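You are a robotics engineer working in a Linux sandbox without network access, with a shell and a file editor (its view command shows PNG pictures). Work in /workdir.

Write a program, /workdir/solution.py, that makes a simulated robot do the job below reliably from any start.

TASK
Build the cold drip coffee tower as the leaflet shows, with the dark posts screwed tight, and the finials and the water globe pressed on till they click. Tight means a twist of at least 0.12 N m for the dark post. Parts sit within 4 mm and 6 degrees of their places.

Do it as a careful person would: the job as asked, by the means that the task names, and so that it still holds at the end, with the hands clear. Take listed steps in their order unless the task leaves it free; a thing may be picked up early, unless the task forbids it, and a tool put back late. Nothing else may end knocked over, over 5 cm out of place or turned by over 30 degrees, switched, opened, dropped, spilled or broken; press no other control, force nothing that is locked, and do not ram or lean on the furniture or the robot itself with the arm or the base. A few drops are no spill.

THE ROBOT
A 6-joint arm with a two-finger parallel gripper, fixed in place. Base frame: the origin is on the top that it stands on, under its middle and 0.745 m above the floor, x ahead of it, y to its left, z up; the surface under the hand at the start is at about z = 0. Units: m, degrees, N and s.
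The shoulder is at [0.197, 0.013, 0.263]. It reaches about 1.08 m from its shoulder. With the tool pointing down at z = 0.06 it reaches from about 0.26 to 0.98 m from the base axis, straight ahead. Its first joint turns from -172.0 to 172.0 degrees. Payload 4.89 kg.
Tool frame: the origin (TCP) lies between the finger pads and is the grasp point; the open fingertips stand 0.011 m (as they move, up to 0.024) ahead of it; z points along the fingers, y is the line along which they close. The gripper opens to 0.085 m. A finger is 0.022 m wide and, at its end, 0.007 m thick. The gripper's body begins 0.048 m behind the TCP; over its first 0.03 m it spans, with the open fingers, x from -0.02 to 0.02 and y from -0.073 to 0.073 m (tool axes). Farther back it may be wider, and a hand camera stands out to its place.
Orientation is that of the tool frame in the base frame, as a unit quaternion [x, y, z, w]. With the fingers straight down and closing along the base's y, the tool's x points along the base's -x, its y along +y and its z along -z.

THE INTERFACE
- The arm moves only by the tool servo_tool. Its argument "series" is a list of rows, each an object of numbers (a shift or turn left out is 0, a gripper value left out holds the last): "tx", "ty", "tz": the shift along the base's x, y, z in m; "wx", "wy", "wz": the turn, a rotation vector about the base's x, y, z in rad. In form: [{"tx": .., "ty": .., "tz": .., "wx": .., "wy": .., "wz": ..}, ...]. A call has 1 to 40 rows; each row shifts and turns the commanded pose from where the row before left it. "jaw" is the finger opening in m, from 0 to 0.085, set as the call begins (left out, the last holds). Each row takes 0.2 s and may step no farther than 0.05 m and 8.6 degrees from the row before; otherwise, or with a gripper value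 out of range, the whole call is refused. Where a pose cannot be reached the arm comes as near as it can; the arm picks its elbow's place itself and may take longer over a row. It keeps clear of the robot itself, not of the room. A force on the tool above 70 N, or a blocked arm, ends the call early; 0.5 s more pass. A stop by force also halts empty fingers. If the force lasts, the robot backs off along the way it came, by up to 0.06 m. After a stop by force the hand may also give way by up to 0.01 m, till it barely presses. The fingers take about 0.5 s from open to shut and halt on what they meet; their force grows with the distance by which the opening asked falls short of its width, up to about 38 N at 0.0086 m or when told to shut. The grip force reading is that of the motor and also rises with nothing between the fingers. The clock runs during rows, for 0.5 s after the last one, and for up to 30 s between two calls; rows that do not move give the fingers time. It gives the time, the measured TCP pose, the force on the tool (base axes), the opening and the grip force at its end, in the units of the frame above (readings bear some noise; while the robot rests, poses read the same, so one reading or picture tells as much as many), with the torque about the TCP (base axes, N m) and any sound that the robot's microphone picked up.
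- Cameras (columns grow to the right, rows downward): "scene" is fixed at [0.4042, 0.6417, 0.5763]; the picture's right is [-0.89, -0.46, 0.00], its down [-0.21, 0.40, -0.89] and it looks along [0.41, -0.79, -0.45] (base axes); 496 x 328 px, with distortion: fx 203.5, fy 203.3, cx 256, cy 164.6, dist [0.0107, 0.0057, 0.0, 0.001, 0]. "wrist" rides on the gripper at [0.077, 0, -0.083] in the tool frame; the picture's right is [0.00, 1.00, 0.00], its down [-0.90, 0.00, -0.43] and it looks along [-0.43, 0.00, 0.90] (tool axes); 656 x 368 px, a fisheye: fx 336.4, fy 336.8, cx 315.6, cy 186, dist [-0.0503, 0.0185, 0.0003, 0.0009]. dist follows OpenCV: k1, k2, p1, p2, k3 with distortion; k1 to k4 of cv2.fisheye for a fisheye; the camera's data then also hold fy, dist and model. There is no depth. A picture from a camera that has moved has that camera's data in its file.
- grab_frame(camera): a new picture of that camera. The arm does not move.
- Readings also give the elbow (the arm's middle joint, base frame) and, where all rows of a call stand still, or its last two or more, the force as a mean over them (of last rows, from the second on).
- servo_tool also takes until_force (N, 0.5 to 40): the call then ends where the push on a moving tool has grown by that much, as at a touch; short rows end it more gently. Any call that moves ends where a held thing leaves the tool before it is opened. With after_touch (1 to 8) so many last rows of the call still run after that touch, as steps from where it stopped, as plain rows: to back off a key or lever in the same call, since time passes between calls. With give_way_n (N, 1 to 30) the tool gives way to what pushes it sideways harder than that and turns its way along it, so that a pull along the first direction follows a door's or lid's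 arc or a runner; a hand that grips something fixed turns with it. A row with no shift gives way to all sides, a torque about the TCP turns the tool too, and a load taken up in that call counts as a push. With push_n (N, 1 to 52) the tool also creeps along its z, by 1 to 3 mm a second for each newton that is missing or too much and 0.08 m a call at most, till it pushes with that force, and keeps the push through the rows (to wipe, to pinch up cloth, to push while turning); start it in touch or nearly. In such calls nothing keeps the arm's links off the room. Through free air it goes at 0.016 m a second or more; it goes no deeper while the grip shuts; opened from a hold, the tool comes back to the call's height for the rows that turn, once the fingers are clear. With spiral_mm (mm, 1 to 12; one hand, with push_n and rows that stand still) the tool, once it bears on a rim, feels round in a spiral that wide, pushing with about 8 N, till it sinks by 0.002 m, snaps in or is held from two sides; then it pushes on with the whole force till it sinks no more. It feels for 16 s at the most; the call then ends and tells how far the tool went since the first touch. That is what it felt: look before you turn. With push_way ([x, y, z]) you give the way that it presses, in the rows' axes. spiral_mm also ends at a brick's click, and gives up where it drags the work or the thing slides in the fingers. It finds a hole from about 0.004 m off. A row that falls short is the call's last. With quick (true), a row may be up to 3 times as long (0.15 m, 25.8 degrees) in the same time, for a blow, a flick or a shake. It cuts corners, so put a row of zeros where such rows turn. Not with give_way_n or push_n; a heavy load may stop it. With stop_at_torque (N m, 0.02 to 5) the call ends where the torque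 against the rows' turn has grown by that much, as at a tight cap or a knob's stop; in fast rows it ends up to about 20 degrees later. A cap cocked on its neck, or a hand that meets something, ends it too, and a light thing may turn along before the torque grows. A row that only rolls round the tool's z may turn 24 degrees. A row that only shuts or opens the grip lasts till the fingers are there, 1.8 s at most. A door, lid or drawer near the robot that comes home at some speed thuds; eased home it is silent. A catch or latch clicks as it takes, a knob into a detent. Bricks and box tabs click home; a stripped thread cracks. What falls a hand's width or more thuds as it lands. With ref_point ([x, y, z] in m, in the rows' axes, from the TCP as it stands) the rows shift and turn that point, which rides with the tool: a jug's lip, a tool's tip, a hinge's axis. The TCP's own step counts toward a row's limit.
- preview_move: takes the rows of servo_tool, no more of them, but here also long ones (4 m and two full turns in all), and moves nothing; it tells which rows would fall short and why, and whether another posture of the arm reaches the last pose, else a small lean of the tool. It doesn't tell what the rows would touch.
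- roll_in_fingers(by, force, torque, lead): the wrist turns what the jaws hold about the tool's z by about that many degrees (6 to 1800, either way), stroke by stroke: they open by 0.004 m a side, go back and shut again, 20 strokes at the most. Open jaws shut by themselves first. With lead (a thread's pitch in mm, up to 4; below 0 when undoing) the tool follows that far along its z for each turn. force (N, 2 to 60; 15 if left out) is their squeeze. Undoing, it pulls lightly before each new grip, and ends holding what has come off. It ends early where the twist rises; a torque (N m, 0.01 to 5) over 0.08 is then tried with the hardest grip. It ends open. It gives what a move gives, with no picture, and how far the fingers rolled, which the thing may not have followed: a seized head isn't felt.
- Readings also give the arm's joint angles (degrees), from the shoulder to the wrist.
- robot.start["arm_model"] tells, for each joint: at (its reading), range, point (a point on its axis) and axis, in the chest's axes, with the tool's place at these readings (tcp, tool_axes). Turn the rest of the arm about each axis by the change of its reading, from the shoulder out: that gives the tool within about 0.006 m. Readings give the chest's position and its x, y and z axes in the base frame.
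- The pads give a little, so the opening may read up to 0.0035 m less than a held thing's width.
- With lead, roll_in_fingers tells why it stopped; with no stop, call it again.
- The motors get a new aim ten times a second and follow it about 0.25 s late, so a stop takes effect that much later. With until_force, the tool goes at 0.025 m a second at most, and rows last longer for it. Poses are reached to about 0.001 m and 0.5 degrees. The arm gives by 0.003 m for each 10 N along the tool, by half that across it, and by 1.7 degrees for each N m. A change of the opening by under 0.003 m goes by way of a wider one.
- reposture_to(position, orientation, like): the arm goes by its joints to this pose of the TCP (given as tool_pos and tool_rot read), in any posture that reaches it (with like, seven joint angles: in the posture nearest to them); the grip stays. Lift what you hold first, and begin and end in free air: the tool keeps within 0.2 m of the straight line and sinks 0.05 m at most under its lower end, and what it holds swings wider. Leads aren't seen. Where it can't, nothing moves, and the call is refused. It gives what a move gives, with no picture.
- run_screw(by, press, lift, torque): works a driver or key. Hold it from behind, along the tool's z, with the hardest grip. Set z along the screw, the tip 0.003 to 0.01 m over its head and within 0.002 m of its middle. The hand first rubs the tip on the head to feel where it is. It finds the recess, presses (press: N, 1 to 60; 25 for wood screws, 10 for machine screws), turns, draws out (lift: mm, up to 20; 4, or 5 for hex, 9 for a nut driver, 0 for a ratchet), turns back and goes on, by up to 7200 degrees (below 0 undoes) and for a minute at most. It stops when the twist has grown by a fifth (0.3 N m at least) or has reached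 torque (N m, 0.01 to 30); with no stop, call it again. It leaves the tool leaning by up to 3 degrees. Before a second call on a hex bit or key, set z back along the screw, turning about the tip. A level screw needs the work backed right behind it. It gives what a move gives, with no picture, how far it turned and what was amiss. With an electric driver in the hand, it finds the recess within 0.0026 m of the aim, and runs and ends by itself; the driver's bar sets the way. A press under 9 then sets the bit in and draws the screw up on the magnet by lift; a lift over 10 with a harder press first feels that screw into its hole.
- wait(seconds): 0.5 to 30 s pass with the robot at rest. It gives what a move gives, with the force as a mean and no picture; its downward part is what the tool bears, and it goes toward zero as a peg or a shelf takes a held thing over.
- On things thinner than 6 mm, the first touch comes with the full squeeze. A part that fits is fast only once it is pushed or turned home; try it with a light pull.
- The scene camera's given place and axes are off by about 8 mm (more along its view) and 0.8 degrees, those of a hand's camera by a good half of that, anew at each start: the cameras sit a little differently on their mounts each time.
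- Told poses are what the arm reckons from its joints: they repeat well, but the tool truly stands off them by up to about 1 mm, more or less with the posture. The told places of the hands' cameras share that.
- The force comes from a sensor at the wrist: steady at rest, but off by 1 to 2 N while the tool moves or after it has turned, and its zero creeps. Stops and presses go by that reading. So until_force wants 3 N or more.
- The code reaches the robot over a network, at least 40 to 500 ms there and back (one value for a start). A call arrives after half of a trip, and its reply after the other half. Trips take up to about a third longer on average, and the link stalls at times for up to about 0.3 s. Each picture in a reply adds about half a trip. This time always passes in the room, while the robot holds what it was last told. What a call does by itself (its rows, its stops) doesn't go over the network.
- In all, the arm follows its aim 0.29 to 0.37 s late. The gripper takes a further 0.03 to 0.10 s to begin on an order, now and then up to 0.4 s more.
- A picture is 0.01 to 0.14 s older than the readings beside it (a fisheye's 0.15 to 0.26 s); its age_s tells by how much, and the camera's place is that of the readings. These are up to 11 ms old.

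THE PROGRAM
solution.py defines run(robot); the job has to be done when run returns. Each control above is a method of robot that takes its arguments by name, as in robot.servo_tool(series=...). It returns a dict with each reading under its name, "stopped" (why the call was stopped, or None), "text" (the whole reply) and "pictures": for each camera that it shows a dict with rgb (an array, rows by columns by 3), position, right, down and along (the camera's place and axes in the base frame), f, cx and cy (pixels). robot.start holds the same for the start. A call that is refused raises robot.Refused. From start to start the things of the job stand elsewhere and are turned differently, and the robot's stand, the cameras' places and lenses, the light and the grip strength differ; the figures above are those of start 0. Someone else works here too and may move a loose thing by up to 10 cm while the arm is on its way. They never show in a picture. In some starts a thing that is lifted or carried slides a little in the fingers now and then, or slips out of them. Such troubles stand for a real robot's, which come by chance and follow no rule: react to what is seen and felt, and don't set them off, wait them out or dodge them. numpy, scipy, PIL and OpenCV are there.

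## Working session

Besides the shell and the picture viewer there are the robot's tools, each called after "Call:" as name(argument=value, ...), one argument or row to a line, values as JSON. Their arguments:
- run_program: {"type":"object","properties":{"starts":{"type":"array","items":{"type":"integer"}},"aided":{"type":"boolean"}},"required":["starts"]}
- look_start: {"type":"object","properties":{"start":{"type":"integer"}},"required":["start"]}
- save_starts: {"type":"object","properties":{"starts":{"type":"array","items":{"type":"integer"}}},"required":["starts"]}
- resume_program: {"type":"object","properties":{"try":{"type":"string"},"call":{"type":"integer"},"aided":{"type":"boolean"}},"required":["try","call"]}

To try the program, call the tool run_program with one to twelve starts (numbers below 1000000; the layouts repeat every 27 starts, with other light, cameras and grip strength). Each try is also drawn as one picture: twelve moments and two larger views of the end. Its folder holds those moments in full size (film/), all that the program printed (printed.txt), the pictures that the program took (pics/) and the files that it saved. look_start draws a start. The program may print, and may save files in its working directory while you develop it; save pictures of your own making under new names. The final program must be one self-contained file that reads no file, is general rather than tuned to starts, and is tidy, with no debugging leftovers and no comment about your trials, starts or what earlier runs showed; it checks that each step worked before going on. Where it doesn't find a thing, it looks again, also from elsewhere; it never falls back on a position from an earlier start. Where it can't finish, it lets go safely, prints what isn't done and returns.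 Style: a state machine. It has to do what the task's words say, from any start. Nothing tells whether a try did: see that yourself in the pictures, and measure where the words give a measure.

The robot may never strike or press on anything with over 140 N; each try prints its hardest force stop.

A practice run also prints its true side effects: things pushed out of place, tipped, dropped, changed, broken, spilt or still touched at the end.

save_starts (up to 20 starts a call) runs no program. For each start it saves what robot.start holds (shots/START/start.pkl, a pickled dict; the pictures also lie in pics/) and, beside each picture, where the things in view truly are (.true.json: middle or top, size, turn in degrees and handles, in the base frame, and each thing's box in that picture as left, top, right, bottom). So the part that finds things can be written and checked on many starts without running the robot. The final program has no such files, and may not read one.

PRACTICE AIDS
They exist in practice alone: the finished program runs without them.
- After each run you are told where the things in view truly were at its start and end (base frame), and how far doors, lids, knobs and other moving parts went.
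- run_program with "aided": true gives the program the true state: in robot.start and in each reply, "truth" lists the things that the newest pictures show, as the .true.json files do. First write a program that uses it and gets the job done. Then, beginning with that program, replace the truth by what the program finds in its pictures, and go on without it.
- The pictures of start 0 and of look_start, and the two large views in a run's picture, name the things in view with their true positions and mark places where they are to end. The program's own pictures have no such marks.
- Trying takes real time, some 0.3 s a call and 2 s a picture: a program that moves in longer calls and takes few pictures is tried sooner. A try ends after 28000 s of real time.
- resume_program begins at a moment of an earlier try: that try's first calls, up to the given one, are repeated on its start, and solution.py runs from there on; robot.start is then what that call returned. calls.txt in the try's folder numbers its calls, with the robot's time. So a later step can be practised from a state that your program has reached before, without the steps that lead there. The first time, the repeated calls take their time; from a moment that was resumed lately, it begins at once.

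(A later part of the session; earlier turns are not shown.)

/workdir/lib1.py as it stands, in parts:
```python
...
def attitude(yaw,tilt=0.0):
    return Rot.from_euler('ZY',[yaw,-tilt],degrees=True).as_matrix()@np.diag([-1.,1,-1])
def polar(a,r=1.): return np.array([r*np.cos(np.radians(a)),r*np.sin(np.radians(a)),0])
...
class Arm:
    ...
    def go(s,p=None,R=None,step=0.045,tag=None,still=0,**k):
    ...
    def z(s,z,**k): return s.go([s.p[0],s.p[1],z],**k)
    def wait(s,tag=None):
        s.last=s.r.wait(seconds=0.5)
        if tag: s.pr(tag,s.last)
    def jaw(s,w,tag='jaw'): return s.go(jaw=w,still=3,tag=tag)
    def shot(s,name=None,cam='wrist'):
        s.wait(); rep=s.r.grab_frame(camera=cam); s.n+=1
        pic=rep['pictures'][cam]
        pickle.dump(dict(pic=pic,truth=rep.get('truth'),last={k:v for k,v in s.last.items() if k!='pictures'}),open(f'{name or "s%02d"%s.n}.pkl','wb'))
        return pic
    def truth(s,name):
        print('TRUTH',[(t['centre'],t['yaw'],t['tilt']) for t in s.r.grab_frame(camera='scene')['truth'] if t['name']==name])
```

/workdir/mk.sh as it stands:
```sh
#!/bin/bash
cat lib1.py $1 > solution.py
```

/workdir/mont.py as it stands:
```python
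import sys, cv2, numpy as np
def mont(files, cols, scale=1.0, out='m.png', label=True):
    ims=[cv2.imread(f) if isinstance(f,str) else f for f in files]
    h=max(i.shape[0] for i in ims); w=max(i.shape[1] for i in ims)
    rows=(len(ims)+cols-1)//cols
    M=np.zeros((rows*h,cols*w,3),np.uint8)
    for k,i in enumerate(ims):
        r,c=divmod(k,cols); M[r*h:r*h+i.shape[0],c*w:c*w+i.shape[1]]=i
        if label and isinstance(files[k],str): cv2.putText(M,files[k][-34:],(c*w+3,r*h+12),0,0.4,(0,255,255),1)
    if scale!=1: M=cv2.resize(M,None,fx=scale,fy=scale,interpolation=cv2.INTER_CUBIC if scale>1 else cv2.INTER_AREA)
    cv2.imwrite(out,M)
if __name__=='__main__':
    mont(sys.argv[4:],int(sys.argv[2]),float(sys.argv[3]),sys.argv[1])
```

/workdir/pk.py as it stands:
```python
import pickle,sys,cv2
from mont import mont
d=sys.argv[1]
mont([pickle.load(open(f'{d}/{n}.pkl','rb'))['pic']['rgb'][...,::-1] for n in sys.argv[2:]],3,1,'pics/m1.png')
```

Call:
resume_program(
  try="010_start0",
  call=132,
  aided=true,
)

```text
start 0: the program ran to its end; ended at 532 s after 95 calls; force stops 0; side effects: none; picture: runs/013_start0/film.png
truly, at the start (base frame, m): tower base middle [0.637, -0.17, 0.018], turned 131.0 degrees; pale post middle [0.784, -0.477, 0.082], turned 132.0 degrees; pale post middle [0.744, -0.433, 0.082], turned 132.0 degrees; pale post middle [0.704, -0.388, 0.082], turned 132.0 degrees; coffee carafe middle [0.469, -0.109, 0.041], turned 132.0 degrees; wide ring plate middle [0.853, -0.229, 0.005], turned -147.0 degrees; grounds glass middle [0.482, 0.256, 0.035], turned 124.0 degrees; ceramic filter middle [0.606, 0.015, 0.025], turned -88.0 degrees; drip dish middle [0.505, 0.025, 0.009], turned 139.0 degrees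; valve plate middle [1.033, -0.357, 0.005], turned 57.0 degrees; drip valve middle [0.9, -0.423, 0.026], turned -46.0 degrees; globe lid middle [0.481, 0.133, 0.016], turned 115.0 degrees; dark post middle [0.829, -0.437, 0.079], turned 132.0 degrees; brass finial middle [0.61, 0.096, 0.013], turned 144.0 degrees; dark post middle [0.788, -0.393, 0.079], turned 132.0 degrees; brass finial middle [0.704, 0.063, 0.013], turned -138.0 degrees
truly, at the end (base frame, m): tower base middle [0.636, -0.168, 0.018], turned 133.0 degrees; pale post middle [0.626, -0.107, 0.19], turned 149.0 degrees; pale post middle [0.591, -0.212, 0.19], turned 88.0 degrees; pale post middle [0.731, -0.317, 0.009], turned 133.0 degrees; coffee carafe middle [0.637, -0.169, 0.065], turned 131.0 degrees; wide ring plate middle [0.651, -0.172, 0.122], turned -107.0 degrees; grounds glass middle [0.636, -0.167, 0.154], turned 130.0 degrees; ceramic filter middle [0.606, 0.015, 0.025], turned -88.0 degrees; drip dish middle [0.506, 0.028, 0.009], turned 136.0 degrees; valve plate middle [0.626, -0.18, 0.233], turned 120.0 degrees; drip valve middle [0.9, -0.423, 0.026], turned -46.0 degrees; globe lid middle [0.481, 0.133, 0.016], turned 115.0 degrees; dark post middle [0.621, -0.106, 0.084], turned 142.0 degrees; brass finial middle [0.61, 0.096, 0.013], turned 144.0 degrees; dark post middle [0.589, -0.212, 0.084], turned 134.0 degrees; brass finial middle [0.704, 0.063, 0.013], turned -138.0 degrees
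'mean force': [0.03, 0.34, 3.17]}
pale at 460.3 [0.7426, -0.433, 0.1191] e [-1.4  0.  -0.9] F [0.9, -0.1, -0.5] T [0.01, 0.12, -0.01] w 0.04 0.0 {'mean force': [0.49, -0.19, -0.62]}
  grip 462.0 [0.7426, -0.433, 0.1192] e [-1.4  0.  -0.8] F [0.0, 0.1, -0.6] T [0.04, -0.01, -0.02] w 0.0185 37.8 {'mean force': [-0.01, 0.04, -0.25]}
  over 470.1 [0.5883, -0.212, 0.2489] e [-1.3  0.1 -1.1] F [-0.5, 2.7, -0.2] T [-0.32, -0.1, 0.0] w 0.0185 37.6 {'mean force': [-0.47, 2.61, -0.09]}
  touch 473.4 [0.5887, -0.212, 0.2263] e [-0.9  0.1  6.3] F [0.1, -0.4, 0.3] T [0.17, 0.0, 0.01] w 0.0185 37.9 {'stopped': 'stopped in row 8: the force on the tool chang'}
  after 474.5 [0.5887, -0.2119, 0.2263] e [-0.9  0.2  6.3] F [0.3, -0.7, -0.1] T [0.12, 0.02, 0.01] w 0.0185 37.7 {'mean force': [0.36, -0.41, -0.28]}
pale at 486.3 [0.7837, -0.4774, 0.1198] e [-0.3 -0.4 -0.2] F [0.0, -0.8, 0.5] T [0.13, 0.01, 0.01] w 0.04 0.1 {'mean force': [-0.3, -0.48, 0.32]}
  grip 488.1 [0.7838, -0.4774, 0.1199] e [-0.2 -0.4 -0.1] F [-0.3, 0.8, 0.5] T [-0.06, -0.04, 0.01] w 0.0185 38.4 {'mean force': [-0.1, 0.31, 0.61]}
  over 496.4 [0.6213, -0.1057, 0.25] e [-0.4  0.3  0. ] F [-0.6, -0.7, 0.2] T [0.11, -0.08, 0.0] w 0.0185 38.0 {'mean force': [-0.68, -0.68, 0.34]}
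  touch 499.8 [0.6215, -0.1062, 0.2271] e [-0.2 -0.2  7.1] F [0.8, 0.6, 0.9] T [-0.04, 0.15, 0.0] w 0.0185 38.2 {'stopped': 'stopped in row 8: the force on the tool chang'}
  after 500.9 [0.6215, -0.1062, 0.2272] e [-0.2 -0.2  7.2] F [0.5, 0.2, 0.3] T [-0.01, 0.06, 0.0] w 0.0185 37.5 {'mean force': [0.54, 0.31, 0.6]}
TRUTH [([0.622, -0.106, 0.189], 148.0, 1), ([0.589, -0.212, 0.189], 88.0, 1), ([0.731, -0.317, 0.009], 133.0, 90)]
vplate at 513.5 [0.5288, -0.0097, 0.0191] e [-0.7 -0.7  0.6] F [0.4, 0.5, -0.6] T [-0.08, 0.07, 0.0] w 0.0781 0.0 {'mean force': [0.39, 0.47, -0.27]}
  grip 515.1 [0.5293, -0.0096, 0.0194] e [-0.2 -0.6  0.9] F [-0.1, 0.1, 2.4] T [0.04, -0.16, -0.01] w 0.0681 37.7 {'mean force': [-0.03, 0.14, 1.34]}
  over 523.3 [0.6438, -0.172, 0.2804] e [-1.1 -1.1  0.4] F [0.9, -3.3, -0.7] T [0.4, 0.17, -0.01] w 0.0681 36.9 {'mean force': [1.24, -3.48, -0.66]}
  touch 526.4 [0.644, -0.1718, 0.2634] e [-0.9 -0.9 20.4] F [-0.8, -0.5, -0.8] T [0.08, -0.12, 0.01] w 0.0681 37.8 {'stopped': 'stopped in row 7: the force on the tool chang'}
  after 527.5 [0.644, -0.1718, 0.2634] e [-0.9 -0.9 20.4] F [-0.8, 0.0, -0.7] T [-0.01, -0.12, 0.0] w 0.0681 37.7 {'mean force': [-0.81, 0.07, -0.87]}
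TRUTH [([0.626, -0.18, 0.233], 120.0, 49)]
```

```bash
cd /workdir; head -14 runs/013_start0/printed.txt | cut -c1-220; cat runs/013_start0/calls.txt | sed -n '125,175p' | tr '\n' ';'; python pk.py runs/013_start0 pale-16_over pale-136_over pale103_over vplate_over end
```

```text
vp at 405.1 [0.9979, -0.3343, 0.0285] e [ 0.3 -0.3  0.7] F [1.6, -0.3, 0.3] T [0.05, 0.21, -0.01] w 0.0503 0.1 {'mean force': [1.28, -0.14, 0.34]}
grip 406.8 [0.9979, -0.3343, 0.0285] e [ 0.3 -0.3  0.7] F [1.8, -0.4, 0.6] T [0.08, 0.24, -0.02] w 0.0259 37.8 {'mean force': [1.69, -0.35, 0.43]}
down 416.8 [0.4823, 0.0309, 0.0454] e [ 1.1 -0.8 21.6] F [0.7, 0.5, 0.1] T [-0.09, 0.03, -0.04] w 0.0259 37.6 {'stopped': 'stopped in row 6: the force on the tool chang'}
  after 417.8 [0.4822, 0.0309, 0.0454] e [ 1.  -0.8 21.6] F [0.7, 0.4, 0.0] T [-0.07, 0.06, -0.04] w 0.0259 38.1 {'mean force': [0.64, 0.45, 0.18]}
TRUTH [([0.519, 0.007, 0.023], 57.0, 16)]
pale at 434.5 [0.7039, -0.3876, 0.12] e [-0.1  0.4  0. ] F [-1.4, 0.5, -0.5] T [-0.08, -0.19, -0.01] w 0.0396 0.0 {'mean force': [-1.19, 0.35, -0.64]}
  grip 436.2 [0.7039, -0.3876, 0.1202] e [-0.1  0.4  0.2] F [-1.7, 0.5, 0.5] T [-0.11, -0.21, 0.0] w 0.0185 37.5 {'mean force': [-1.54, 0.53, 0.21]}
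  over 443.7 [0.6979, -0.1858, 0.2531] e [0.3 1.  3.1] F [-1.5, 2.4, 8.4] T [-0.13, 0.06, -0.01] w 0.0185 37.9 {'mean force': [-1.7, 2.22, 8.72]}
  touch 446.0 [0.6985, -0.1859, 0.2526] e [ 0.9  0.9 32.6] F [-1.0, -0.1, 3.2] T [0.09, -0.13, 0.02] w 0.0185 37.8 {'stopped': 'stopped in row 3: the force on the tool chang'}
  after 447.0 [0.6984, -0.1861, 0.2526] e [ 0.8  0.7 32.6] F [0.4, 0.3, 3.2] T [0.14, -0.18, 0.02] w 0.0185 37.8 {'mean force': [0.03, 0.34, 3.17]}
pale at 460.3 [0.7426, -0.433, 0.1191] e [-1.4  0.  -0.9] F [0.9, -0.1, -0.5] T [0.01, 0.12, -0.01] w 0.04 0.0 {'mean force': [0.49, -0.19, -0.62]}
  grip 462.0 [0.7426, -0.433, 0.1192] e [-1.4  0.  -0.8] F [0.0, 0.1, -0.6] T [0.04, -0.01, -0.02] w 0.0185 37.8 {'mean force': [-0.01, 0.04, -0.25]}
  over 470.1 [0.5883, -0.212, 0.2489] e [-1.3  0.1 -1.1] F [-0.5, 2.7, -0.2] T [-0.32, -0.1, 0.0] w 0.0185 37.6 {'mean force': [-0.47, 2.61, -0.09]}
  touch 473.4 [0.5887, -0.212, 0.2263] e [-0.9  0.1  6.3] F [0.1, -0.4, 0.3] T [0.17, 0.0, 0.01] w 0.0185 37.9 {'stopped': 'stopped in row 8: the force on the tool chang'}
125 384.9 s servo_tool;126 386.0 s wait;127 388.5 s servo_tool;128 389.7 s servo_tool;129 389.8 s grab_frame;130 390.7 s servo_tool;131 392.3 s servo_tool;132 393.9 s servo_tool;133 395.6 s servo_tool;134 398.7 s servo_tool;135 401.2 s servo_tool;136 402.2 s servo_tool;137 404.1 s servo_tool;138 405.1 s wait;139 406.8 s servo_tool;140 408.4 s servo_tool;141 410.3 s servo_tool;142 413.4 s servo_tool;143 415.1 s servo_tool;144 416.8 s servo_tool;145 417.8 s wait;146 420.3 s servo_tool;147 421.6 s servo_tool;148 421.6 s grab_frame;149 423.3 s servo_tool;150 424.4 s servo_tool;151 427.8 s servo_tool;152 430.3 s servo_tool;153 431.6 s servo_tool;154 433.5 s servo_tool;155 434.5 s wait;156 436.2 s servo_tool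;157 437.4 s servo_tool;158 438.7 s servo_tool;159 439.9 s servo_tool;160 441.4 s servo_tool;161 442.6 s servo_tool;162 443.7 s wait;163 444.7 s wait;164 444.8 s grab_frame;165 446.0 s servo_tool;166 447.0 s wait;167 448.7 s servo_tool;168 450.3 s servo_tool;169 451.3 s servo_tool;170 453.6 s servo_tool;171 455.3 s servo_tool;172 457.4 s servo_tool;173 459.3 s servo_tool;174 460.3 s wait;175 462.0 s servo_tool;
```

View /workdir/pics/m1.png

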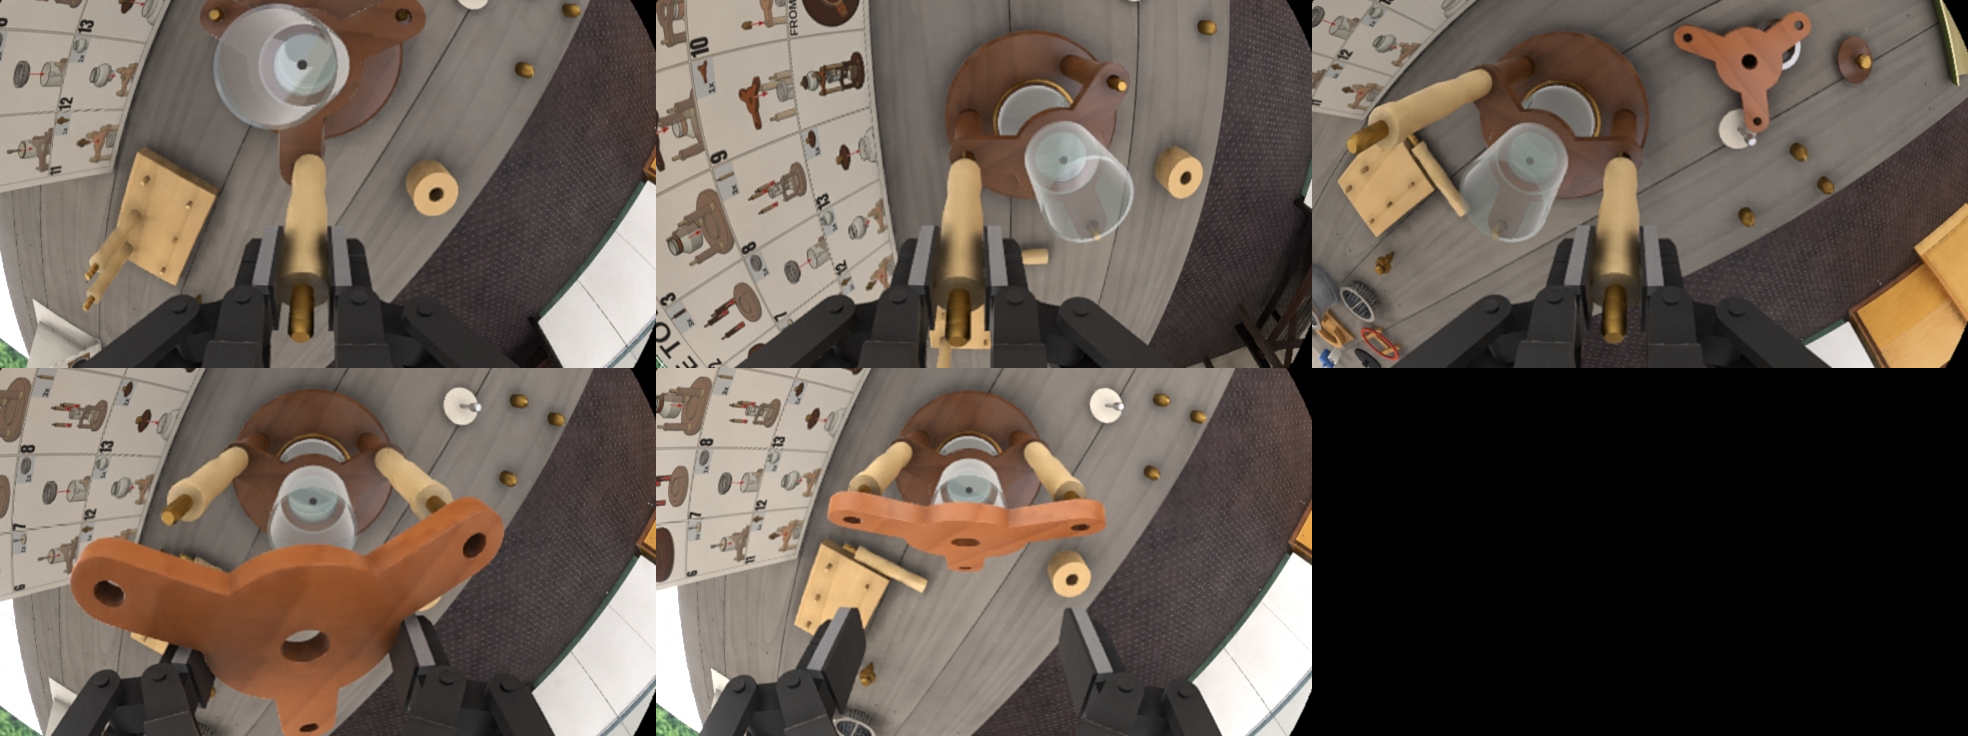

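Call:
resume_program(
  try="010_start0",
  call=169,
  aided=true,
)

```text
start 0: the program ran to its end; ended at 581 s after 95 calls; force stops 0; side effects: none; picture: runs/014_start0/film.png
truly, at the start (base frame, m): tower base middle [0.637, -0.17, 0.018], turned 131.0 degrees; pale post middle [0.784, -0.477, 0.082], turned 132.0 degrees; pale post middle [0.744, -0.433, 0.082], turned 132.0 degrees; pale post middle [0.704, -0.388, 0.082], turned 132.0 degrees; coffee carafe middle [0.469, -0.109, 0.041], turned 132.0 degrees; wide ring plate middle [0.853, -0.229, 0.005], turned -147.0 degrees; grounds glass middle [0.482, 0.256, 0.035], turned 124.0 degrees; ceramic filter middle [0.606, 0.015, 0.025], turned -88.0 degrees; drip dish middle [0.505, 0.025, 0.009], turned 139.0 degrees; valve plate middle [1.033, -0.357, 0.005], turned 57.0 degrees; drip valve middle [0.9, -0.423, 0.026], turned -46.0 degrees; globe lid middle [0.481, 0.133, 0.016], turned 115.0 degrees; dark post middle [0.829, -0.437, 0.079], turned 132.0 degrees; brass finial middle [0.61, 0.096, 0.013], turned 144.0 degrees; dark post middle [0.788, -0.393, 0.079], turned 132.0 degrees; brass finial middle [0.704, 0.063, 0.013], turned -138.0 degrees
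truly, at the end (base frame, m): tower base middle [0.636, -0.168, 0.018], turned 133.0 degrees; pale post middle [0.622, -0.106, 0.189], turned 149.0 degrees; pale post middle [0.59, -0.212, 0.189], turned 88.0 degrees; pale post middle [0.697, -0.187, 0.188], turned 119.0 degrees; coffee carafe middle [0.637, -0.169, 0.065], turned 131.0 degrees; wide ring plate middle [0.652, -0.173, 0.122], turned -107.0 degrees; grounds glass middle [0.637, -0.168, 0.154], turned 127.0 degrees; ceramic filter middle [0.637, -0.169, 0.156], turned -87.0 degrees; drip dish middle [0.638, -0.169, 0.191], turned 140.0 degrees; valve plate middle [0.625, -0.179, 0.236], turned 133.0 degrees; drip valve middle [0.9, -0.423, 0.026], turned -46.0 degrees; globe lid middle [0.481, 0.133, 0.016], turned 115.0 degrees; dark post middle [0.621, -0.106, 0.084], turned 142.0 degrees; brass finial middle [0.61, 0.096, 0.013], turned 144.0 degrees; dark post middle [0.589, -0.212, 0.084], turned 134.0 degrees; brass finial middle [0.704, 0.063, 0.013], turned -138.0 degrees
0185 38.3 {'mean force': [0.45, -0.07, 0.02]}
pale at 506.4 [0.744, -0.4311, 0.1201] e [0.  1.9 0.1] F [0.3, -0.6, 0.4] T [0.09, 0.04, 0.02] w 0.04 0.0 {'mean force': [0.27, -0.33, 0.35]}
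  grip 508.2 [0.744, -0.4312, 0.1201] e [0.  1.8 0.1] F [0.1, -0.1, 0.4] T [-0.05, -0.02, 0.01] w 0.0185 37.8 {'mean force': [0.29, -0.1, 0.31]}
  over 517.1 [0.5892, -0.2111, 0.2501] e [-0.4  1.   0.1] F [-0.6, 2.1, 0.1] T [-0.24, -0.11, 0.01] w 0.0185 37.4 {'mean force': [-0.47, 2.11, 0.03]}
  touch 520.4 [0.5893, -0.2115, 0.2277] e [-0.3  0.6  7.7] F [-0.6, -0.6, 1.6] T [0.04, -0.08, 0.0] w 0.0185 37.5 {'stopped': 'stopped in row 8: the force on the tool chang'}
  after 521.5 [0.5893, -0.2114, 0.2277] e [-0.3  0.7  7.7] F [-0.1, -0.2, 1.1] T [-0.03, -0.02, 0.0] w 0.0185 37.5 {'mean force': [-0.29, -0.39, 1.27]}
pale at 533.3 [0.7837, -0.4772, 0.1195] e [-0.3 -0.2 -0.5] F [0.4, -0.4, -0.1] T [0.05, 0.05, 0.0] w 0.04 0.0 {'mean force': [0.53, -0.35, 0.01]}
  grip 534.9 [0.7837, -0.4772, 0.1195] e [-0.3 -0.2 -0.5] F [0.2, -0.4, 0.5] T [0.08, 0.02, 0.0] w 0.0185 37.8 {'mean force': [0.13, -0.44, 0.61]}
  over 545.1 [0.6217, -0.1068, 0.2499] e [ 0.  -0.8 -0.1] F [0.3, -0.5, -0.1] T [0.06, 0.05, -0.01] w 0.0185 37.9 {'mean force': [0.34, -0.54, 0.06]}
  touch 548.5 [0.6218, -0.1065, 0.2265] e [ 0.1 -0.5  6.5] F [-1.0, 0.1, 0.7] T [0.18, -0.1, 0.0] w 0.0185 37.6 {'stopped': 'stopped in row 8: the force on the tool chang'}
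  after 549.6 [0.6218, -0.1065, 0.2266] e [ 0.1 -0.5  6.6] F [-1.4, -0.1, 0.0] T [0.17, -0.15, 0.0] w 0.0185 37.4 {'mean force': [-1.2, -0.1, 0.47]}
TRUTH [([0.622, -0.106, 0.189], 149.0, 1), ([0.59, -0.212, 0.189], 88.0, 1), ([0.697, -0.187, 0.188], 119.0, 1)]
vplate at 562.0 [0.5291, -0.0087, 0.0192] e [-0.4  0.3  0.7] F [1.1, 0.0, 0.1] T [0.01, 0.15, 0.01] w 0.0781 0.1 {'mean force': [1.04, -0.01, -0.07]}
  grip 563.6 [0.5292, -0.0087, 0.0195] e [-0.3  0.3  1. ] F [0.7, -0.4, 3.9] T [0.01, 0.13, 0.0] w 0.0681 37.9 {'mean force': [0.32, 0.31, 2.64]}
  over 572.5 [0.6443, -0.1694, 0.2803] e [-0.6  1.5  0.3] F [0.7, -3.0, -1.2] T [0.34, 0.12, 0.0] w 0.0681 37.8 {'mean force': [0.83, -2.88, -1.24]}
  touch 576.3 [0.6444, -0.1697, 0.2504] e [-0.5  1.2  7.4] F [0.1, -1.1, 0.6] T [0.13, 0.0, 0.0] w 0.0681 38.1 {'stopped': 'stopped in row 10: the force on the tool chan'}
  after 577.3 [0.6445, -0.1696, 0.2504] e [-0.4  1.3  7.4] F [-0.2, -1.0, 0.4] T [0.13, -0.04, 0.01] w 0.0681 37.5 {'mean force': [-0.04, -0.89, 0.54]}
TRUTH [([0.625, -0.179, 0.236], 133.0, 1)]
```

```bash
cd /workdir; tail -2 runs/014_start0/calls.txt; cat > e3.py <<'EOF'
def run(robot):
    a=Arm(robot)
    B=np.array([0.6363,-0.1683,0])
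    def pick(P,z,yaw,w,H=0.25,name='',tilt=0):
        P=np.array([P[0],P[1],0.])
        a.go(P+[0,0,H],attitude(yaw,tilt),jaw=w)
        a.z(z+0.03); a.shot(name+'_pre'); a.z(z,step=0.02,until_force=8); a.wait(name+' at'); a.jaw(0.0,'  grip')
        a.z(z+0.03,step=0.01); a.z(H)
    def put(P,z0,z1,yaw,F=6,name='',tilt=0):
        a.go([P[0],P[1],a.p[2]],attitude(yaw,tilt)); a.z(z0); a.wait('  over'); a.shot(name+'_over')
        a.z(z1,step=0.002,until_force=F,tag='  touch')
    def free(w,dz=0.05):
        a.jaw(w,None); a.z(a.p[2]+dz,step=0.02)
    a.z(0.36)
    for P,ang,yaw in [((0.610,0.096),-16.8,-16.8),((0.704,0.063),-136.8,-136.8),((0.638,0.149),103.2,13.2)]:
        a.z(0.36); pick(P,0.026,-30,0.04,0.33,'fin%d'%ang); put(B+polar(ang,0.064),0.285,0.258,yaw,F=5,name='fin%d'%ang)
        for k in range(4):
            a.z(a.p[2]-0.002,step=0.002,still=3,tag='   press')
        a.z(a.p[2]+0.008,step=0.002,still=3,tag='   back')
        free(0.04,0.05)
        a.truth('brass finial')
    a.shot('end')
EOF
./mk.sh e3.py
```

```text
263 581.4 s wait
264 581.4 s grab_frame
```

Call:
resume_program(
  try="014_start0",
  call=264,
  aided=true,
)

```text
start 0: the program ran to its end; ended at 694 s after 78 calls; force stops 0; side effects: none; picture: runs/015_start0/film.png
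truly, at the start (base frame, m): tower base middle [0.637, -0.17, 0.018], turned 131.0 degrees; pale post middle [0.784, -0.477, 0.082], turned 132.0 degrees; pale post middle [0.744, -0.433, 0.082], turned 132.0 degrees; pale post middle [0.704, -0.388, 0.082], turned 132.0 degrees; coffee carafe middle [0.469, -0.109, 0.041], turned 132.0 degrees; wide ring plate middle [0.853, -0.229, 0.005], turned -147.0 degrees; grounds glass middle [0.482, 0.256, 0.035], turned 124.0 degrees; ceramic filter middle [0.606, 0.015, 0.025], turned -88.0 degrees; drip dish middle [0.505, 0.025, 0.009], turned 139.0 degrees; valve plate middle [1.033, -0.357, 0.005], turned 57.0 degrees; drip valve middle [0.9, -0.423, 0.026], turned -46.0 degrees; globe lid middle [0.481, 0.133, 0.016], turned 115.0 degrees; dark post middle [0.829, -0.437, 0.079], turned 132.0 degrees; brass finial middle [0.61, 0.096, 0.013], turned 144.0 degrees; dark post middle [0.788, -0.393, 0.079], turned 132.0 degrees; brass finial middle [0.704, 0.063, 0.013], turned -138.0 degrees
truly, at the end (base frame, m): tower base middle [0.636, -0.168, 0.018], turned 133.0 degrees; pale post middle [0.622, -0.106, 0.189], turned 149.0 degrees; pale post middle [0.589, -0.212, 0.189], turned 87.0 degrees; pale post middle [0.697, -0.187, 0.188], turned 117.0 degrees; coffee carafe middle [0.637, -0.169, 0.065], turned 131.0 degrees; wide ring plate middle [0.652, -0.173, 0.122], turned -107.0 degrees; grounds glass middle [0.637, -0.169, 0.154], turned 127.0 degrees; ceramic filter middle [0.637, -0.169, 0.156], turned -87.0 degrees; drip dish middle [0.638, -0.17, 0.19], turned 140.0 degrees; valve plate middle [0.625, -0.179, 0.236], turned 132.0 degrees; drip valve middle [0.9, -0.423, 0.026], turned -46.0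 degrees; globe lid middle [0.481, 0.133, 0.016], turned 115.0 degrees; dark post middle [0.621, -0.106, 0.084], turned 142.0 degrees; brass finial middle [0.698, -0.188, 0.253], turned 156.0 degrees; dark post middle [0.589, -0.212, 0.084], turned 134.0 degrees; brass finial middle [0.59, -0.212, 0.254], turned 115.0 degrees
e [-0.3  0.1 10.1] F [0.8, 0.7, 0.2] T [-0.02, 0.13, -0.01] w 0.017 37.8 {'mean force': [0.71, 0.6, 0.2]}
   press 646.3 [0.589, -0.2122, 0.268] e [-0.3 -0.2  1.9] F [0.8, 0.7, 4.1] T [0.07, 0.11, -0.01] w 0.017 37.7 {'mean force': [0.89, 0.54, 4.22]}
   press 647.9 [0.5896, -0.2124, 0.2679] e [ 0.3 -0.4  3.8] F [0.1, 0.2, 8.4] T [0.17, 0.15, 0.0] w 0.017 38.0 {'mean force': [0.41, 0.44, 8.42]}
   press 649.6 [0.5897, -0.2125, 0.2679] e [ 0.4 -0.5  5.8] F [0.4, 0.3, 12.0] T [0.16, 0.22, 0.0] w 0.017 37.5 {'mean force': [0.36, 0.32, 12.33]}
   press 651.2 [0.5893, -0.2125, 0.2678] e [ 0.  -0.5  7.7] F [1.0, 0.8, 16.3] T [0.11, 0.22, 0.0] w 0.017 38.0 {'mean force': [0.9, 0.73, 16.33]}
   back 653.5 [0.5892, -0.212, 0.268] e [-0.1  0.  -0.1] F [0.9, -0.7, -1.0] T [0.1, 0.08, -0.02] w 0.017 37.0 {'mean force': [1.02, -0.69, -0.42]}
TRUTH [([0.698, -0.188, 0.253], 156.0, 1), ([0.59, -0.212, 0.254], 115.0, 1)]
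fin103 at 667.1 [0.6383, 0.1491, 0.0275] e [0.3 0.1 1.5] F [0.7, -0.1, -0.4] T [0.01, 0.1, 0.0] w 0.0403 0.0 {'mean force': [0.65, -0.09, -0.36]}
  grip 668.9 [0.6382, 0.1491, 0.026] e [0.2 0.1 0. ] F [0.4, -0.6, -0.4] T [0.09, 0.05, -0.01] w 0.017 38.0 {'mean force': [0.55, -0.41, -0.37]}
  over 676.2 [0.6216, -0.1058, 0.2855] e [-0.1  0.2  0.5] F [1.1, -3.6, -1.0] T [0.47, 0.19, 0.01] w 0.017 37.8 {'mean force': [1.11, -3.68, -0.68]}
  touch 679.5 [0.6224, -0.1061, 0.2773] e [ 0.7 -0.1 19.3] F [0.3, 1.2, 0.6] T [-0.17, 0.03, -0.01] w 0.017 37.9 {'stopped': 'stopped in row 8: the force on the tool chang'}
  after 680.5 [0.6224, -0.1061, 0.2773] e [ 0.7 -0.1 19.3] F [0.3, 1.4, 0.3] T [-0.19, 0.04, -0.01] w 0.017 37.9 {'mean force': [0.26, 1.25, 0.34]}
   press 682.2 [0.6224, -0.1063, 0.2772] e [ 0.  -0.2  1.9] F [0.1, 1.8, 4.2] T [-0.23, 0.02, -0.01] w 0.017 38.4 {'mean force': [0.02, 1.65, 4.19]}
   press 683.8 [0.6223, -0.1062, 0.277] e [-0.1 -0.1  3.7] F [0.1, 0.9, 8.1] T [-0.09, 0.01, 0.0] w 0.017 37.6 {'mean force': [0.03, 0.97, 7.99]}
   press 685.5 [0.6222, -0.1065, 0.2766] e [-0.2 -0.4  5.3] F [0.8, 0.2, 10.9] T [0.03, 0.09, 0.0] w 0.0178 37.8 {'mean force': [0.58, 0.21, 10.94]}
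   press 687.1 [0.6221, -0.1063, 0.2758] e [-0.3 -0.2  6.5] F [0.0, 0.0, 14.1] T [0.03, -0.02, 0.0] w 0.0178 37.5 {'mean force': [0.28, 0.2, 13.98]}
   back 689.3 [0.6214, -0.1061, 0.2773] e [-1.  0.  0.] F [0.6, 1.0, -1.7] T [-0.14, 0.08, -0.01] w 0.0178 37.9 {'mean force': [0.62, 0.95, -1.21]}
TRUTH [([0.698, -0.188, 0.253], 156.0, 1), ([0.59, -0.212, 0.254], 115.0, 1)]
```

```bash
cd /workdir; head -22 runs/015_start0/printed.txt | cut -c1-220; python pk.py runs/015_start0 fin-16_pre fin-16_over fin-136_over fin103_pre fin103_over end
```

```text
fin-16 at 592.1 [0.6101, 0.0949, 0.0269] e [ 0.1 -1.1  0.9] F [-0.6, -0.3, 0.1] T [0.04, -0.09, -0.01] w 0.0396 0.1 {'mean force': [-0.66, -0.22, 0.18]}
  grip 593.8 [0.6101, 0.0949, 0.0268] e [ 0.1 -1.1  0.8] F [-0.3, 0.3, 0.6] T [-0.05, -0.05, -0.01] w 0.0181 37.6 {'mean force': [-0.51, -0.05, 0.5]}
  over 602.9 [0.6974, -0.1871, 0.2852] e [-0.2 -0.3  0.2] F [0.5, -0.9, 0.2] T [0.1, 0.08, -0.01] w 0.0181 38.2 {'mean force': [0.57, -0.71, -0.09]}
  touch 607.2 [0.6979, -0.1876, 0.267] e [ 0.3 -0.8  9. ] F [-0.6, -0.3, 0.5] T [-0.08, -0.07, 0.01] w 0.0181 38.1 {'stopped': 'stopped in row 13: the force on the tool chan', 'heard': 'snap'}
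  after 608.2 [0.6979, -0.1875, 0.267] e [ 0.3 -0.7  9. ] F [-0.5, -0.3, 0.3] T [-0.1, -0.04, 0.0] w 0.0181 37.8 {'mean force': [-0.51, -0.45, 0.16]}
   press 609.9 [0.6979, -0.1872, 0.2669] e [0.  0.3 1.9] F [-1.0, -0.3, 4.4] T [-0.08, -0.11, 0.0] w 0.0178 37.3 {'mean force': [-0.77, -0.19, 4.47]}
   press 611.5 [0.6984, -0.1873, 0.2668] e [0.5 0.2 3.8] F [-0.9, -0.5, 8.0] T [0.05, -0.09, 0.01] w 0.0178 38.0 {'mean force': [-0.82, -0.32, 7.82]}
   press 613.2 [0.6988, -0.1873, 0.2668] e [0.9 0.2 5.8] F [-0.1, 0.3, 11.5] T [-0.02, 0.0, 0.01] w 0.0178 38.3 {'mean force': [-0.11, 0.12, 11.69]}
   press 614.9 [0.6985, -0.1871, 0.2668] e [0.6 0.4 7.8] F [0.6, -0.8, 15.7] T [0.11, -0.01, 0.0] w 0.0178 37.9 {'mean force': [0.56, -0.95, 15.59]}
   back 617.1 [0.6982, -0.1872, 0.2668] e [ 0.3  0.3 -0.2] F [0.0, -0.3, -0.7] T [0.03, -0.1, -0.02] w 0.0178 38.4 {'mean force': [0.07, -0.2, -0.46]}
TRUTH [([0.698, -0.187, 0.253], 156.0, 1), ([0.704, 0.063, 0.013], -138.0, 0)]
fin-136 at 628.9 [0.7038, 0.0637, 0.0264] e [-0.2  0.7  0.4] F [0.7, -0.3, 0.9] T [0.03, 0.11, 0.01] w 0.0396 0.1 {'mean force': [0.81, -0.43, 0.55]}
  grip 630.5 [0.7038, 0.0636, 0.0264] e [-0.2  0.6  0.4] F [0.6, -0.1, 0.9] T [0.02, 0.1, 0.0] w 0.017 38.0 {'mean force': [0.7, -0.01, 0.82]}
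  over 639.4 [0.589, -0.2122, 0.2851] e [-0.6 -0.1  0.1] F [-1.1, 4.1, 1.1] T [-0.51, -0.19, 0.01] w 0.017 37.4 {'mean force': [-1.15, 4.04, 1.45]}
  touch 643.6 [0.5893, -0.212, 0.2681] e [-0.3  0.1 10.1] F [0.8, 0.7, 0.2] T [-0.02, 0.11, 0.0] w 0.017 37.9 {'stopped': 'stopped in row 12: the force on the tool chan', 'heard': 'snap'}
  after 644.6 [0.5893, -0.212, 0.2681] e [-0.3  0.1 10.1] F [0.8, 0.7, 0.2] T [-0.02, 0.13, -0.01] w 0.017 37.8 {'mean force': [0.71, 0.6, 0.2]}
   press 646.3 [0.589, -0.2122, 0.268] e [-0.3 -0.2  1.9] F [0.8, 0.7, 4.1] T [0.07, 0.11, -0.01] w 0.017 37.7 {'mean force': [0.89, 0.54, 4.22]}
   press 647.9 [0.5896, -0.2124, 0.2679] e [ 0.3 -0.4  3.8] F [0.1, 0.2, 8.4] T [0.17, 0.15, 0.0] w 0.017 38.0 {'mean force': [0.41, 0.44, 8.42]}
   press 649.6 [0.5897, -0.2125, 0.2679] e [ 0.4 -0.5  5.8] F [0.4, 0.3, 12.0] T [0.16, 0.22, 0.0] w 0.017 37.5 {'mean force': [0.36, 0.32, 12.33]}
   press 651.2 [0.5893, -0.2125, 0.2678] e [ 0.  -0.5  7.7] F [1.0, 0.8, 16.3] T [0.11, 0.22, 0.0] w 0.017 38.0 {'mean force': [0.9, 0.73, 16.33]}
   back 653.5 [0.5892, -0.212, 0.268] e [-0.1  0.  -0.1] F [0.9, -0.7, -1.0] T [0.1, 0.08, -0.02] w 0.017 37.0 {'mean force': [1.02, -0.69, -0.42]}
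TRUTH [([0.698, -0.188, 0.253], 156.0, 1), ([0.59, -0.212, 0.254], 115.0, 1)]
```

View /workdir/pics/m1.png

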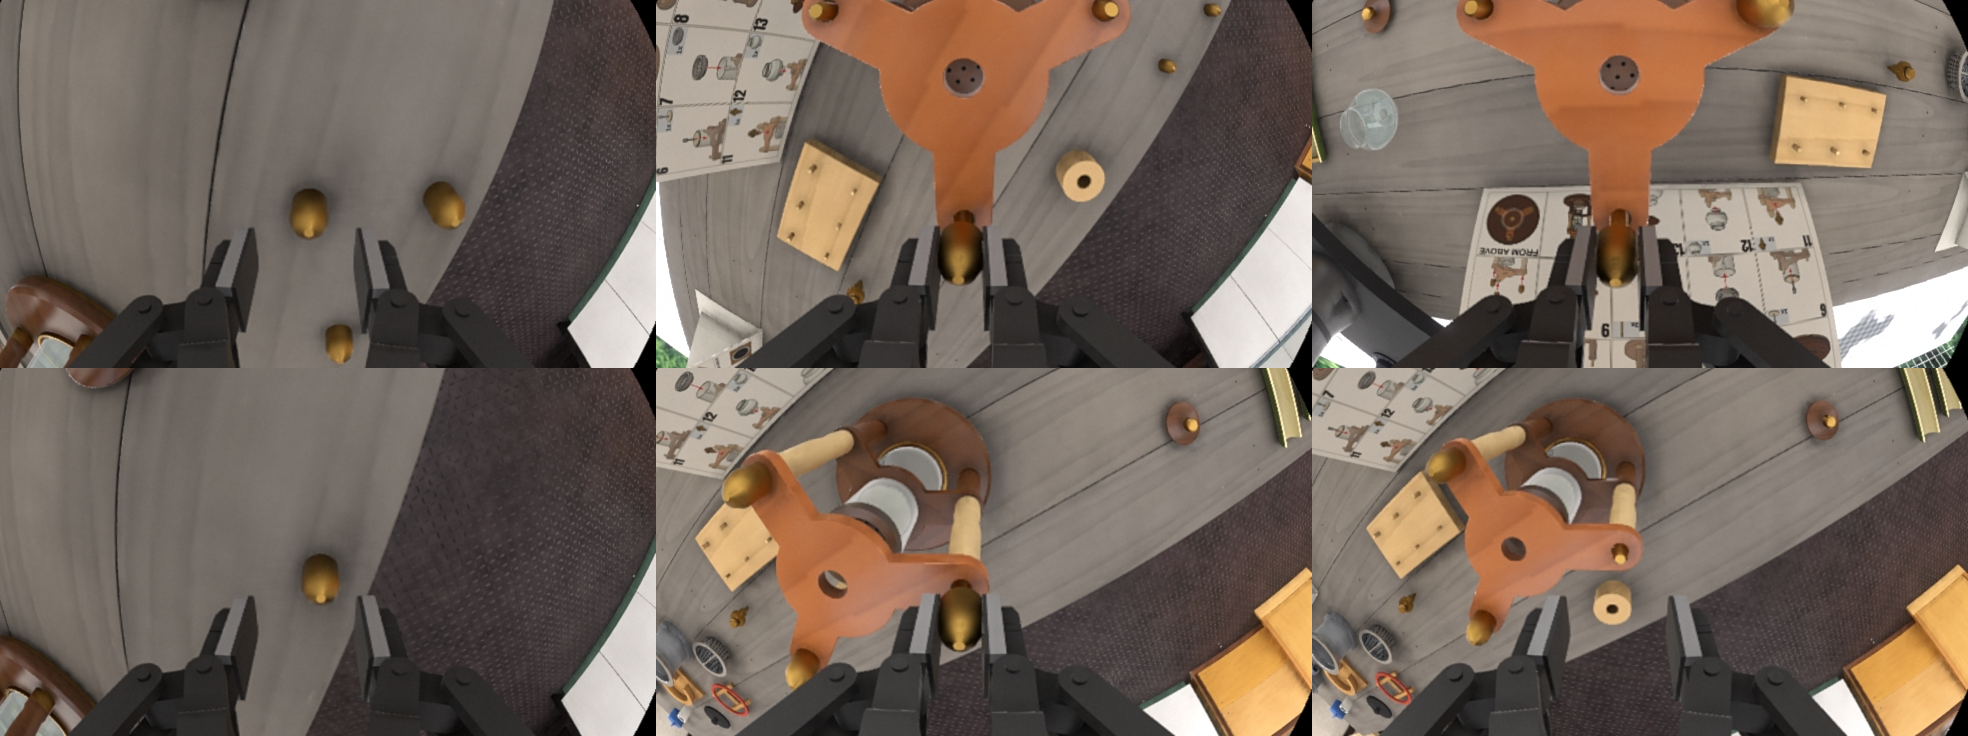

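```bash
cd /workdir
tail -1 runs/015_start0/calls.txt; cat > e4.py <<'EOF'
def run(robot):
    a=Arm(robot)
    B=np.array([0.6363,-0.1688,0])
    def free(w,dz=0.05):
        a.jaw(w,None); a.z(a.p[2]+dz,step=0.02)
    a.z(0.38)
    R=attitude(-27,14); V=np.array([0.900,-0.423,0.0]); off=np.array([0,0,0.0385])-R[:,2]*0.016
    a.go([0.75,-0.36,0.36],R); a.go(V+off+[-0.01,0.005,0.12],jaw=0.05); a.go(V+off+[0,0,0.03]); a.shot('valve_pre'); a.z(off[2],step=0.02,until_force=8); a.wait('at'); a.jaw(0,'grip'); a.z(0.1,step=0.01); a.shot('valve_held')
    a.go([0.75,-0.36,0.34]); a.go(B+off+[0,0,0.28]); a.z(off[2]+0.25); a.shot('valve_over'); a.z(off[2]+0.205,step=0.003,until_force=5,tag='touch')
    for k in range(2): a.z(a.p[2]-0.002,step=0.002,still=3,tag='   press')
    a.z(a.p[2]+0.004,step=0.002,still=3,tag='   back')
    free(0.05,0.08); a.truth('drip valve')
    a.z(0.38); G=np.array([0.3786,0.0382,0])
    a.go(G+[0,0,0.38],attitude(-30),jaw=0.075); a.z(0.13); a.shot('globe_pre'); a.z(0.085,step=0.02,until_force=8); a.wait('at'); a.jaw(0,'grip'); a.z(0.11,step=0.01); a.z(0.38); a.shot('globe_held')
    a.go(B+[0,0,0.38],attitude(-16.8)); a.z(0.365); a.shot('globe_over'); a.z(0.33,step=0.003,until_force=5,tag='touch')
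    for k in range(6): a.z(a.p[2]-0.002,step=0.002,still=3,tag='   press')
    a.z(a.p[2]+0.010,step=0.002,still=3,tag='   back')
    free(0.075,0.08); a.truth('water globe'); a.shot('globe_on')
    a.z(0.42); L=np.array([0.481,0.133,0]); a.go(L+[0,0,0.42],jaw=0.04); a.z(0.08); a.shot('lid_pre'); a.z(0.043,step=0.02,until_force=8); a.wait('at'); a.jaw(0,'grip'); a.z(0.07,step=0.01); a.z(0.42)
    a.go(B+[0,0,0.42]); a.z(0.385); a.shot('lid_over'); a.z(0.355,step=0.003,until_force=5,tag='touch'); free(0.04,0.06); a.truth('globe lid'); a.shot('end')
EOF
./mk.sh e4.py
```

```text
342 693.4 s grab_frame
```

Call:
resume_program(
  try="015_start0",
  call=342,
  aided=true,
)

```text
start 0: the program ran to its end; ended at 800 s after 76 calls; force stops 0; side effects: none; picture: runs/016_start0/film.png
truly, at the start (base frame, m): tower base middle [0.637, -0.17, 0.018], turned 131.0 degrees; pale post middle [0.784, -0.477, 0.082], turned 132.0 degrees; pale post middle [0.744, -0.433, 0.082], turned 132.0 degrees; pale post middle [0.704, -0.388, 0.082], turned 132.0 degrees; coffee carafe middle [0.469, -0.109, 0.041], turned 132.0 degrees; wide ring plate middle [0.853, -0.229, 0.005], turned -147.0 degrees; grounds glass middle [0.482, 0.256, 0.035], turned 124.0 degrees; ceramic filter middle [0.606, 0.015, 0.025], turned -88.0 degrees; drip dish middle [0.505, 0.025, 0.009], turned 139.0 degrees; valve plate middle [1.033, -0.357, 0.005], turned 57.0 degrees; drip valve middle [0.9, -0.423, 0.026], turned -46.0 degrees; globe lid middle [0.481, 0.133, 0.016], turned 115.0 degrees; dark post middle [0.829, -0.437, 0.079], turned 132.0 degrees; brass finial middle [0.61, 0.096, 0.013], turned 144.0 degrees; dark post middle [0.788, -0.393, 0.079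], turned 132.0 degrees; brass finial middle [0.704, 0.063, 0.013], turned -138.0 degrees
truly, at the end (base frame, m): tower base middle [0.636, -0.168, 0.018], turned 133.0 degrees; pale post middle [0.622, -0.106, 0.189], turned 149.0 degrees; pale post middle [0.589, -0.212, 0.189], turned 87.0 degrees; pale post middle [0.697, -0.187, 0.188], turned 117.0 degrees; coffee carafe middle [0.637, -0.169, 0.065], turned 131.0 degrees; wide ring plate middle [0.651, -0.173, 0.122], turned -107.0 degrees; grounds glass middle [0.637, -0.169, 0.154], turned 127.0 degrees; drip dish middle [0.638, -0.17, 0.19], turned 140.0 degrees; valve plate middle [0.625, -0.18, 0.236], turned 133.0 degrees; drip valve middle [0.636, -0.169, 0.237], turned -45.0 degrees; globe lid middle [0.636, -0.168, 0.339], turned 115.0 degrees; dark post middle [0.621, -0.106, 0.084], turned 142.0 degrees; brass finial middle [0.697, -0.187, 0.253], turned 156.0 degrees; dark post middle [0.589, -0.212, 0.084], turned 134.0 degrees; brass finial middle [0.59, -0.212, 0.254], turned 115.0 degrees; dark post middle [0.697, -0.187, 0.083], turned 136.0 degrees
}
   back 724.0 [0.6342, -0.1677, 0.2667] e [ 0.2 -0.1  0. ] F [-0.3, -0.1, 0.4] T [0.04, 0.0, 0.0] w 0.0281 37.9 {'mean force': [-0.1, 0.1, 0.74]}
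TRUTH [([0.637, -0.169, 0.237], -46.0, 1)]
at 737.0 [0.3787, 0.0383, 0.0853] e [0.1 0.1 0.3] F [-1.0, 0.1, -0.1] T [-0.01, -0.14, 0.0] w 0.0755 0.1 {'mean force': [-0.69, -0.04, -0.09]}
grip 738.7 [0.3788, 0.0381, 0.0855] e [ 0.2 -0.1  0.5] F [1.5, 0.3, 0.6] T [-0.01, -0.02, 0.0] w 0.0514 37.2 {'mean force': [-0.93, 0.3, 3.13]}
touch 752.3 [0.6364, -0.1691, 0.336] e [ 0.1 -0.3  6. ] F [0.5, 0.6, 0.5] T [-0.12, -0.03, 0.0] w 0.0511 37.3 {'stopped': 'stopped in row 12: the force on the tool chan', 'heard': 'snap'}
  after 753.4 [0.6364, -0.1691, 0.336] e [ 0.1 -0.3  6. ] F [0.3, 0.6, -0.1] T [-0.11, -0.04, 0.0] w 0.0511 37.0 {'mean force': [0.36, 0.69, -0.07]}
   press 755.0 [0.6365, -0.1691, 0.336] e [0.1 0.  2. ] F [0.0, 0.4, 2.0] T [-0.07, -0.06, 0.0] w 0.0511 37.6 {'mean force': [0.19, 0.52, 2.02]}
   press 756.7 [0.6368, -0.1692, 0.3359] e [ 0.4 -0.1  3.9] F [0.2, 1.0, 6.7] T [-0.1, 0.09, 0.0] w 0.0511 37.2 {'mean force': [0.0, 0.9, 6.27]}
   press 758.3 [0.6364, -0.1694, 0.3359] e [ 0.  -0.3  5.9] F [1.3, 0.8, 10.4] T [0.03, 0.08, 0.0] w 0.0511 37.4 {'mean force': [1.09, 1.03, 10.53]}
   press 760.0 [0.6367, -0.169, 0.3359] e [0.3 0.1 7.9] F [0.3, -0.4, 14.5] T [-0.02, 0.08, 0.0] w 0.0511 37.1 {'mean force': [0.4, -0.2, 14.29]}
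   press 761.6 [0.6373, -0.1692, 0.3356] e [ 0.9 -0.1  9.6] F [-0.6, 0.4, 19.0] T [-0.04, 0.06, 0.0] w 0.0511 37.6 {'mean force': [-0.24, 0.51, 18.9]}
   press 763.3 [0.6371, -0.1694, 0.3356] e [ 0.7 -0.3 11.6] F [0.4, 0.7, 22.7] T [0.03, 0.09, 0.0] w 0.0511 36.9 {'mean force': [0.49, 0.72, 22.7]}
   back 765.7 [0.637, -0.1693, 0.3358] e [ 0.6 -0.2  1.8] F [0.8, 0.9, 1.3] T [-0.22, -0.09, 0.0] w 0.0511 37.2 {'mean force': [0.97, 0.84, 1.53]}
TRUTH []
at 780.8 [0.4813, 0.1329, 0.0431] e [ 0.3 -0.1  0.1] F [0.9, -0.2, 0.7] T [0.04, 0.14, 0.0] w 0.0396 0.1 {'mean force': [0.97, -0.25, 0.52]}
grip 782.6 [0.4813, 0.1329, 0.0432] e [ 0.3 -0.1  0.2] F [0.5, -0.1, 0.8] T [0.04, 0.09, -0.01] w 0.0178 38.0 {'mean force': [0.67, -0.11, 0.7]}
touch 794.5 [0.6366, -0.1679, 0.3666] e [ 0.3  0.9 11.6] F [0.1, -0.2, 1.0] T [0.0, 0.0, 0.0] w 0.0178 37.9 {'stopped': 'stopped in row 9: the force on the tool chang'}
  after 795.6 [0.6366, -0.1678, 0.3666] e [ 0.3  1.  11.6] F [0.1, 0.0, 0.7] T [-0.04, 0.0, 0.0] w 0.0178 37.7 {'mean force': [0.19, -0.16, 0.91]}
TRUTH [([0.636, -0.168, 0.339], 115.0, 1)]
```

```bash
cd /workdir; head -8 runs/016_start0/printed.txt | cut -c1-220; python pk.py runs/016_start0 valve_pre valve_held valve_over globe_pre globe_held globe_over globe_on lid_over end
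```

```text
at 703.9 [0.897, -0.4215, 0.0543] e [ 0.4 -0.3  0.3] F [0.3, -0.6, -0.3] T [0.07, 0.04, 0.0] w 0.05 0.1 {'mean force': [0.4, -0.52, -0.11]}
grip 705.5 [0.897, -0.4215, 0.0544] e [ 0.4 -0.3  0.4] F [-0.2, -0.2, 0.4] T [0.04, -0.04, 0.01] w 0.0281 37.7 {'mean force': [-0.04, -0.34, 0.29]}
touch 717.8 [0.6341, -0.1676, 0.2667] e [ 1.2 -0.6  7.7] F [0.0, 0.2, 0.2] T [-0.02, 0.0, 0.0] w 0.0281 37.7 {'stopped': 'stopped in row 15: the force on the tool chan'}
  after 718.9 [0.634, -0.1676, 0.2667] e [ 1.1 -0.6  7.7] F [0.0, 0.1, 0.0] T [-0.01, -0.01, 0.01] w 0.0281 38.3 {'mean force': [0.11, 0.06, -0.21]}
   press 720.5 [0.6341, -0.1677, 0.2667] e [ 0.1 -0.1  2. ] F [-0.3, -0.1, 4.3] T [0.06, 0.06, 0.0] w 0.0281 38.2 {'mean force': [-0.34, -0.06, 4.37]}
   press 722.2 [0.6342, -0.1678, 0.2666] e [ 0.2 -0.2  3.9] F [-1.1, 1.0, 8.4] T [0.0, 0.07, 0.0] w 0.0281 38.0 {'mean force': [-0.97, 0.7, 8.52]}
   back 724.0 [0.6342, -0.1677, 0.2667] e [ 0.2 -0.1  0. ] F [-0.3, -0.1, 0.4] T [0.04, 0.0, 0.0] w 0.0281 37.9 {'mean force': [-0.1, 0.1, 0.74]}
TRUTH [([0.637, -0.169, 0.237], -46.0, 1)]
```

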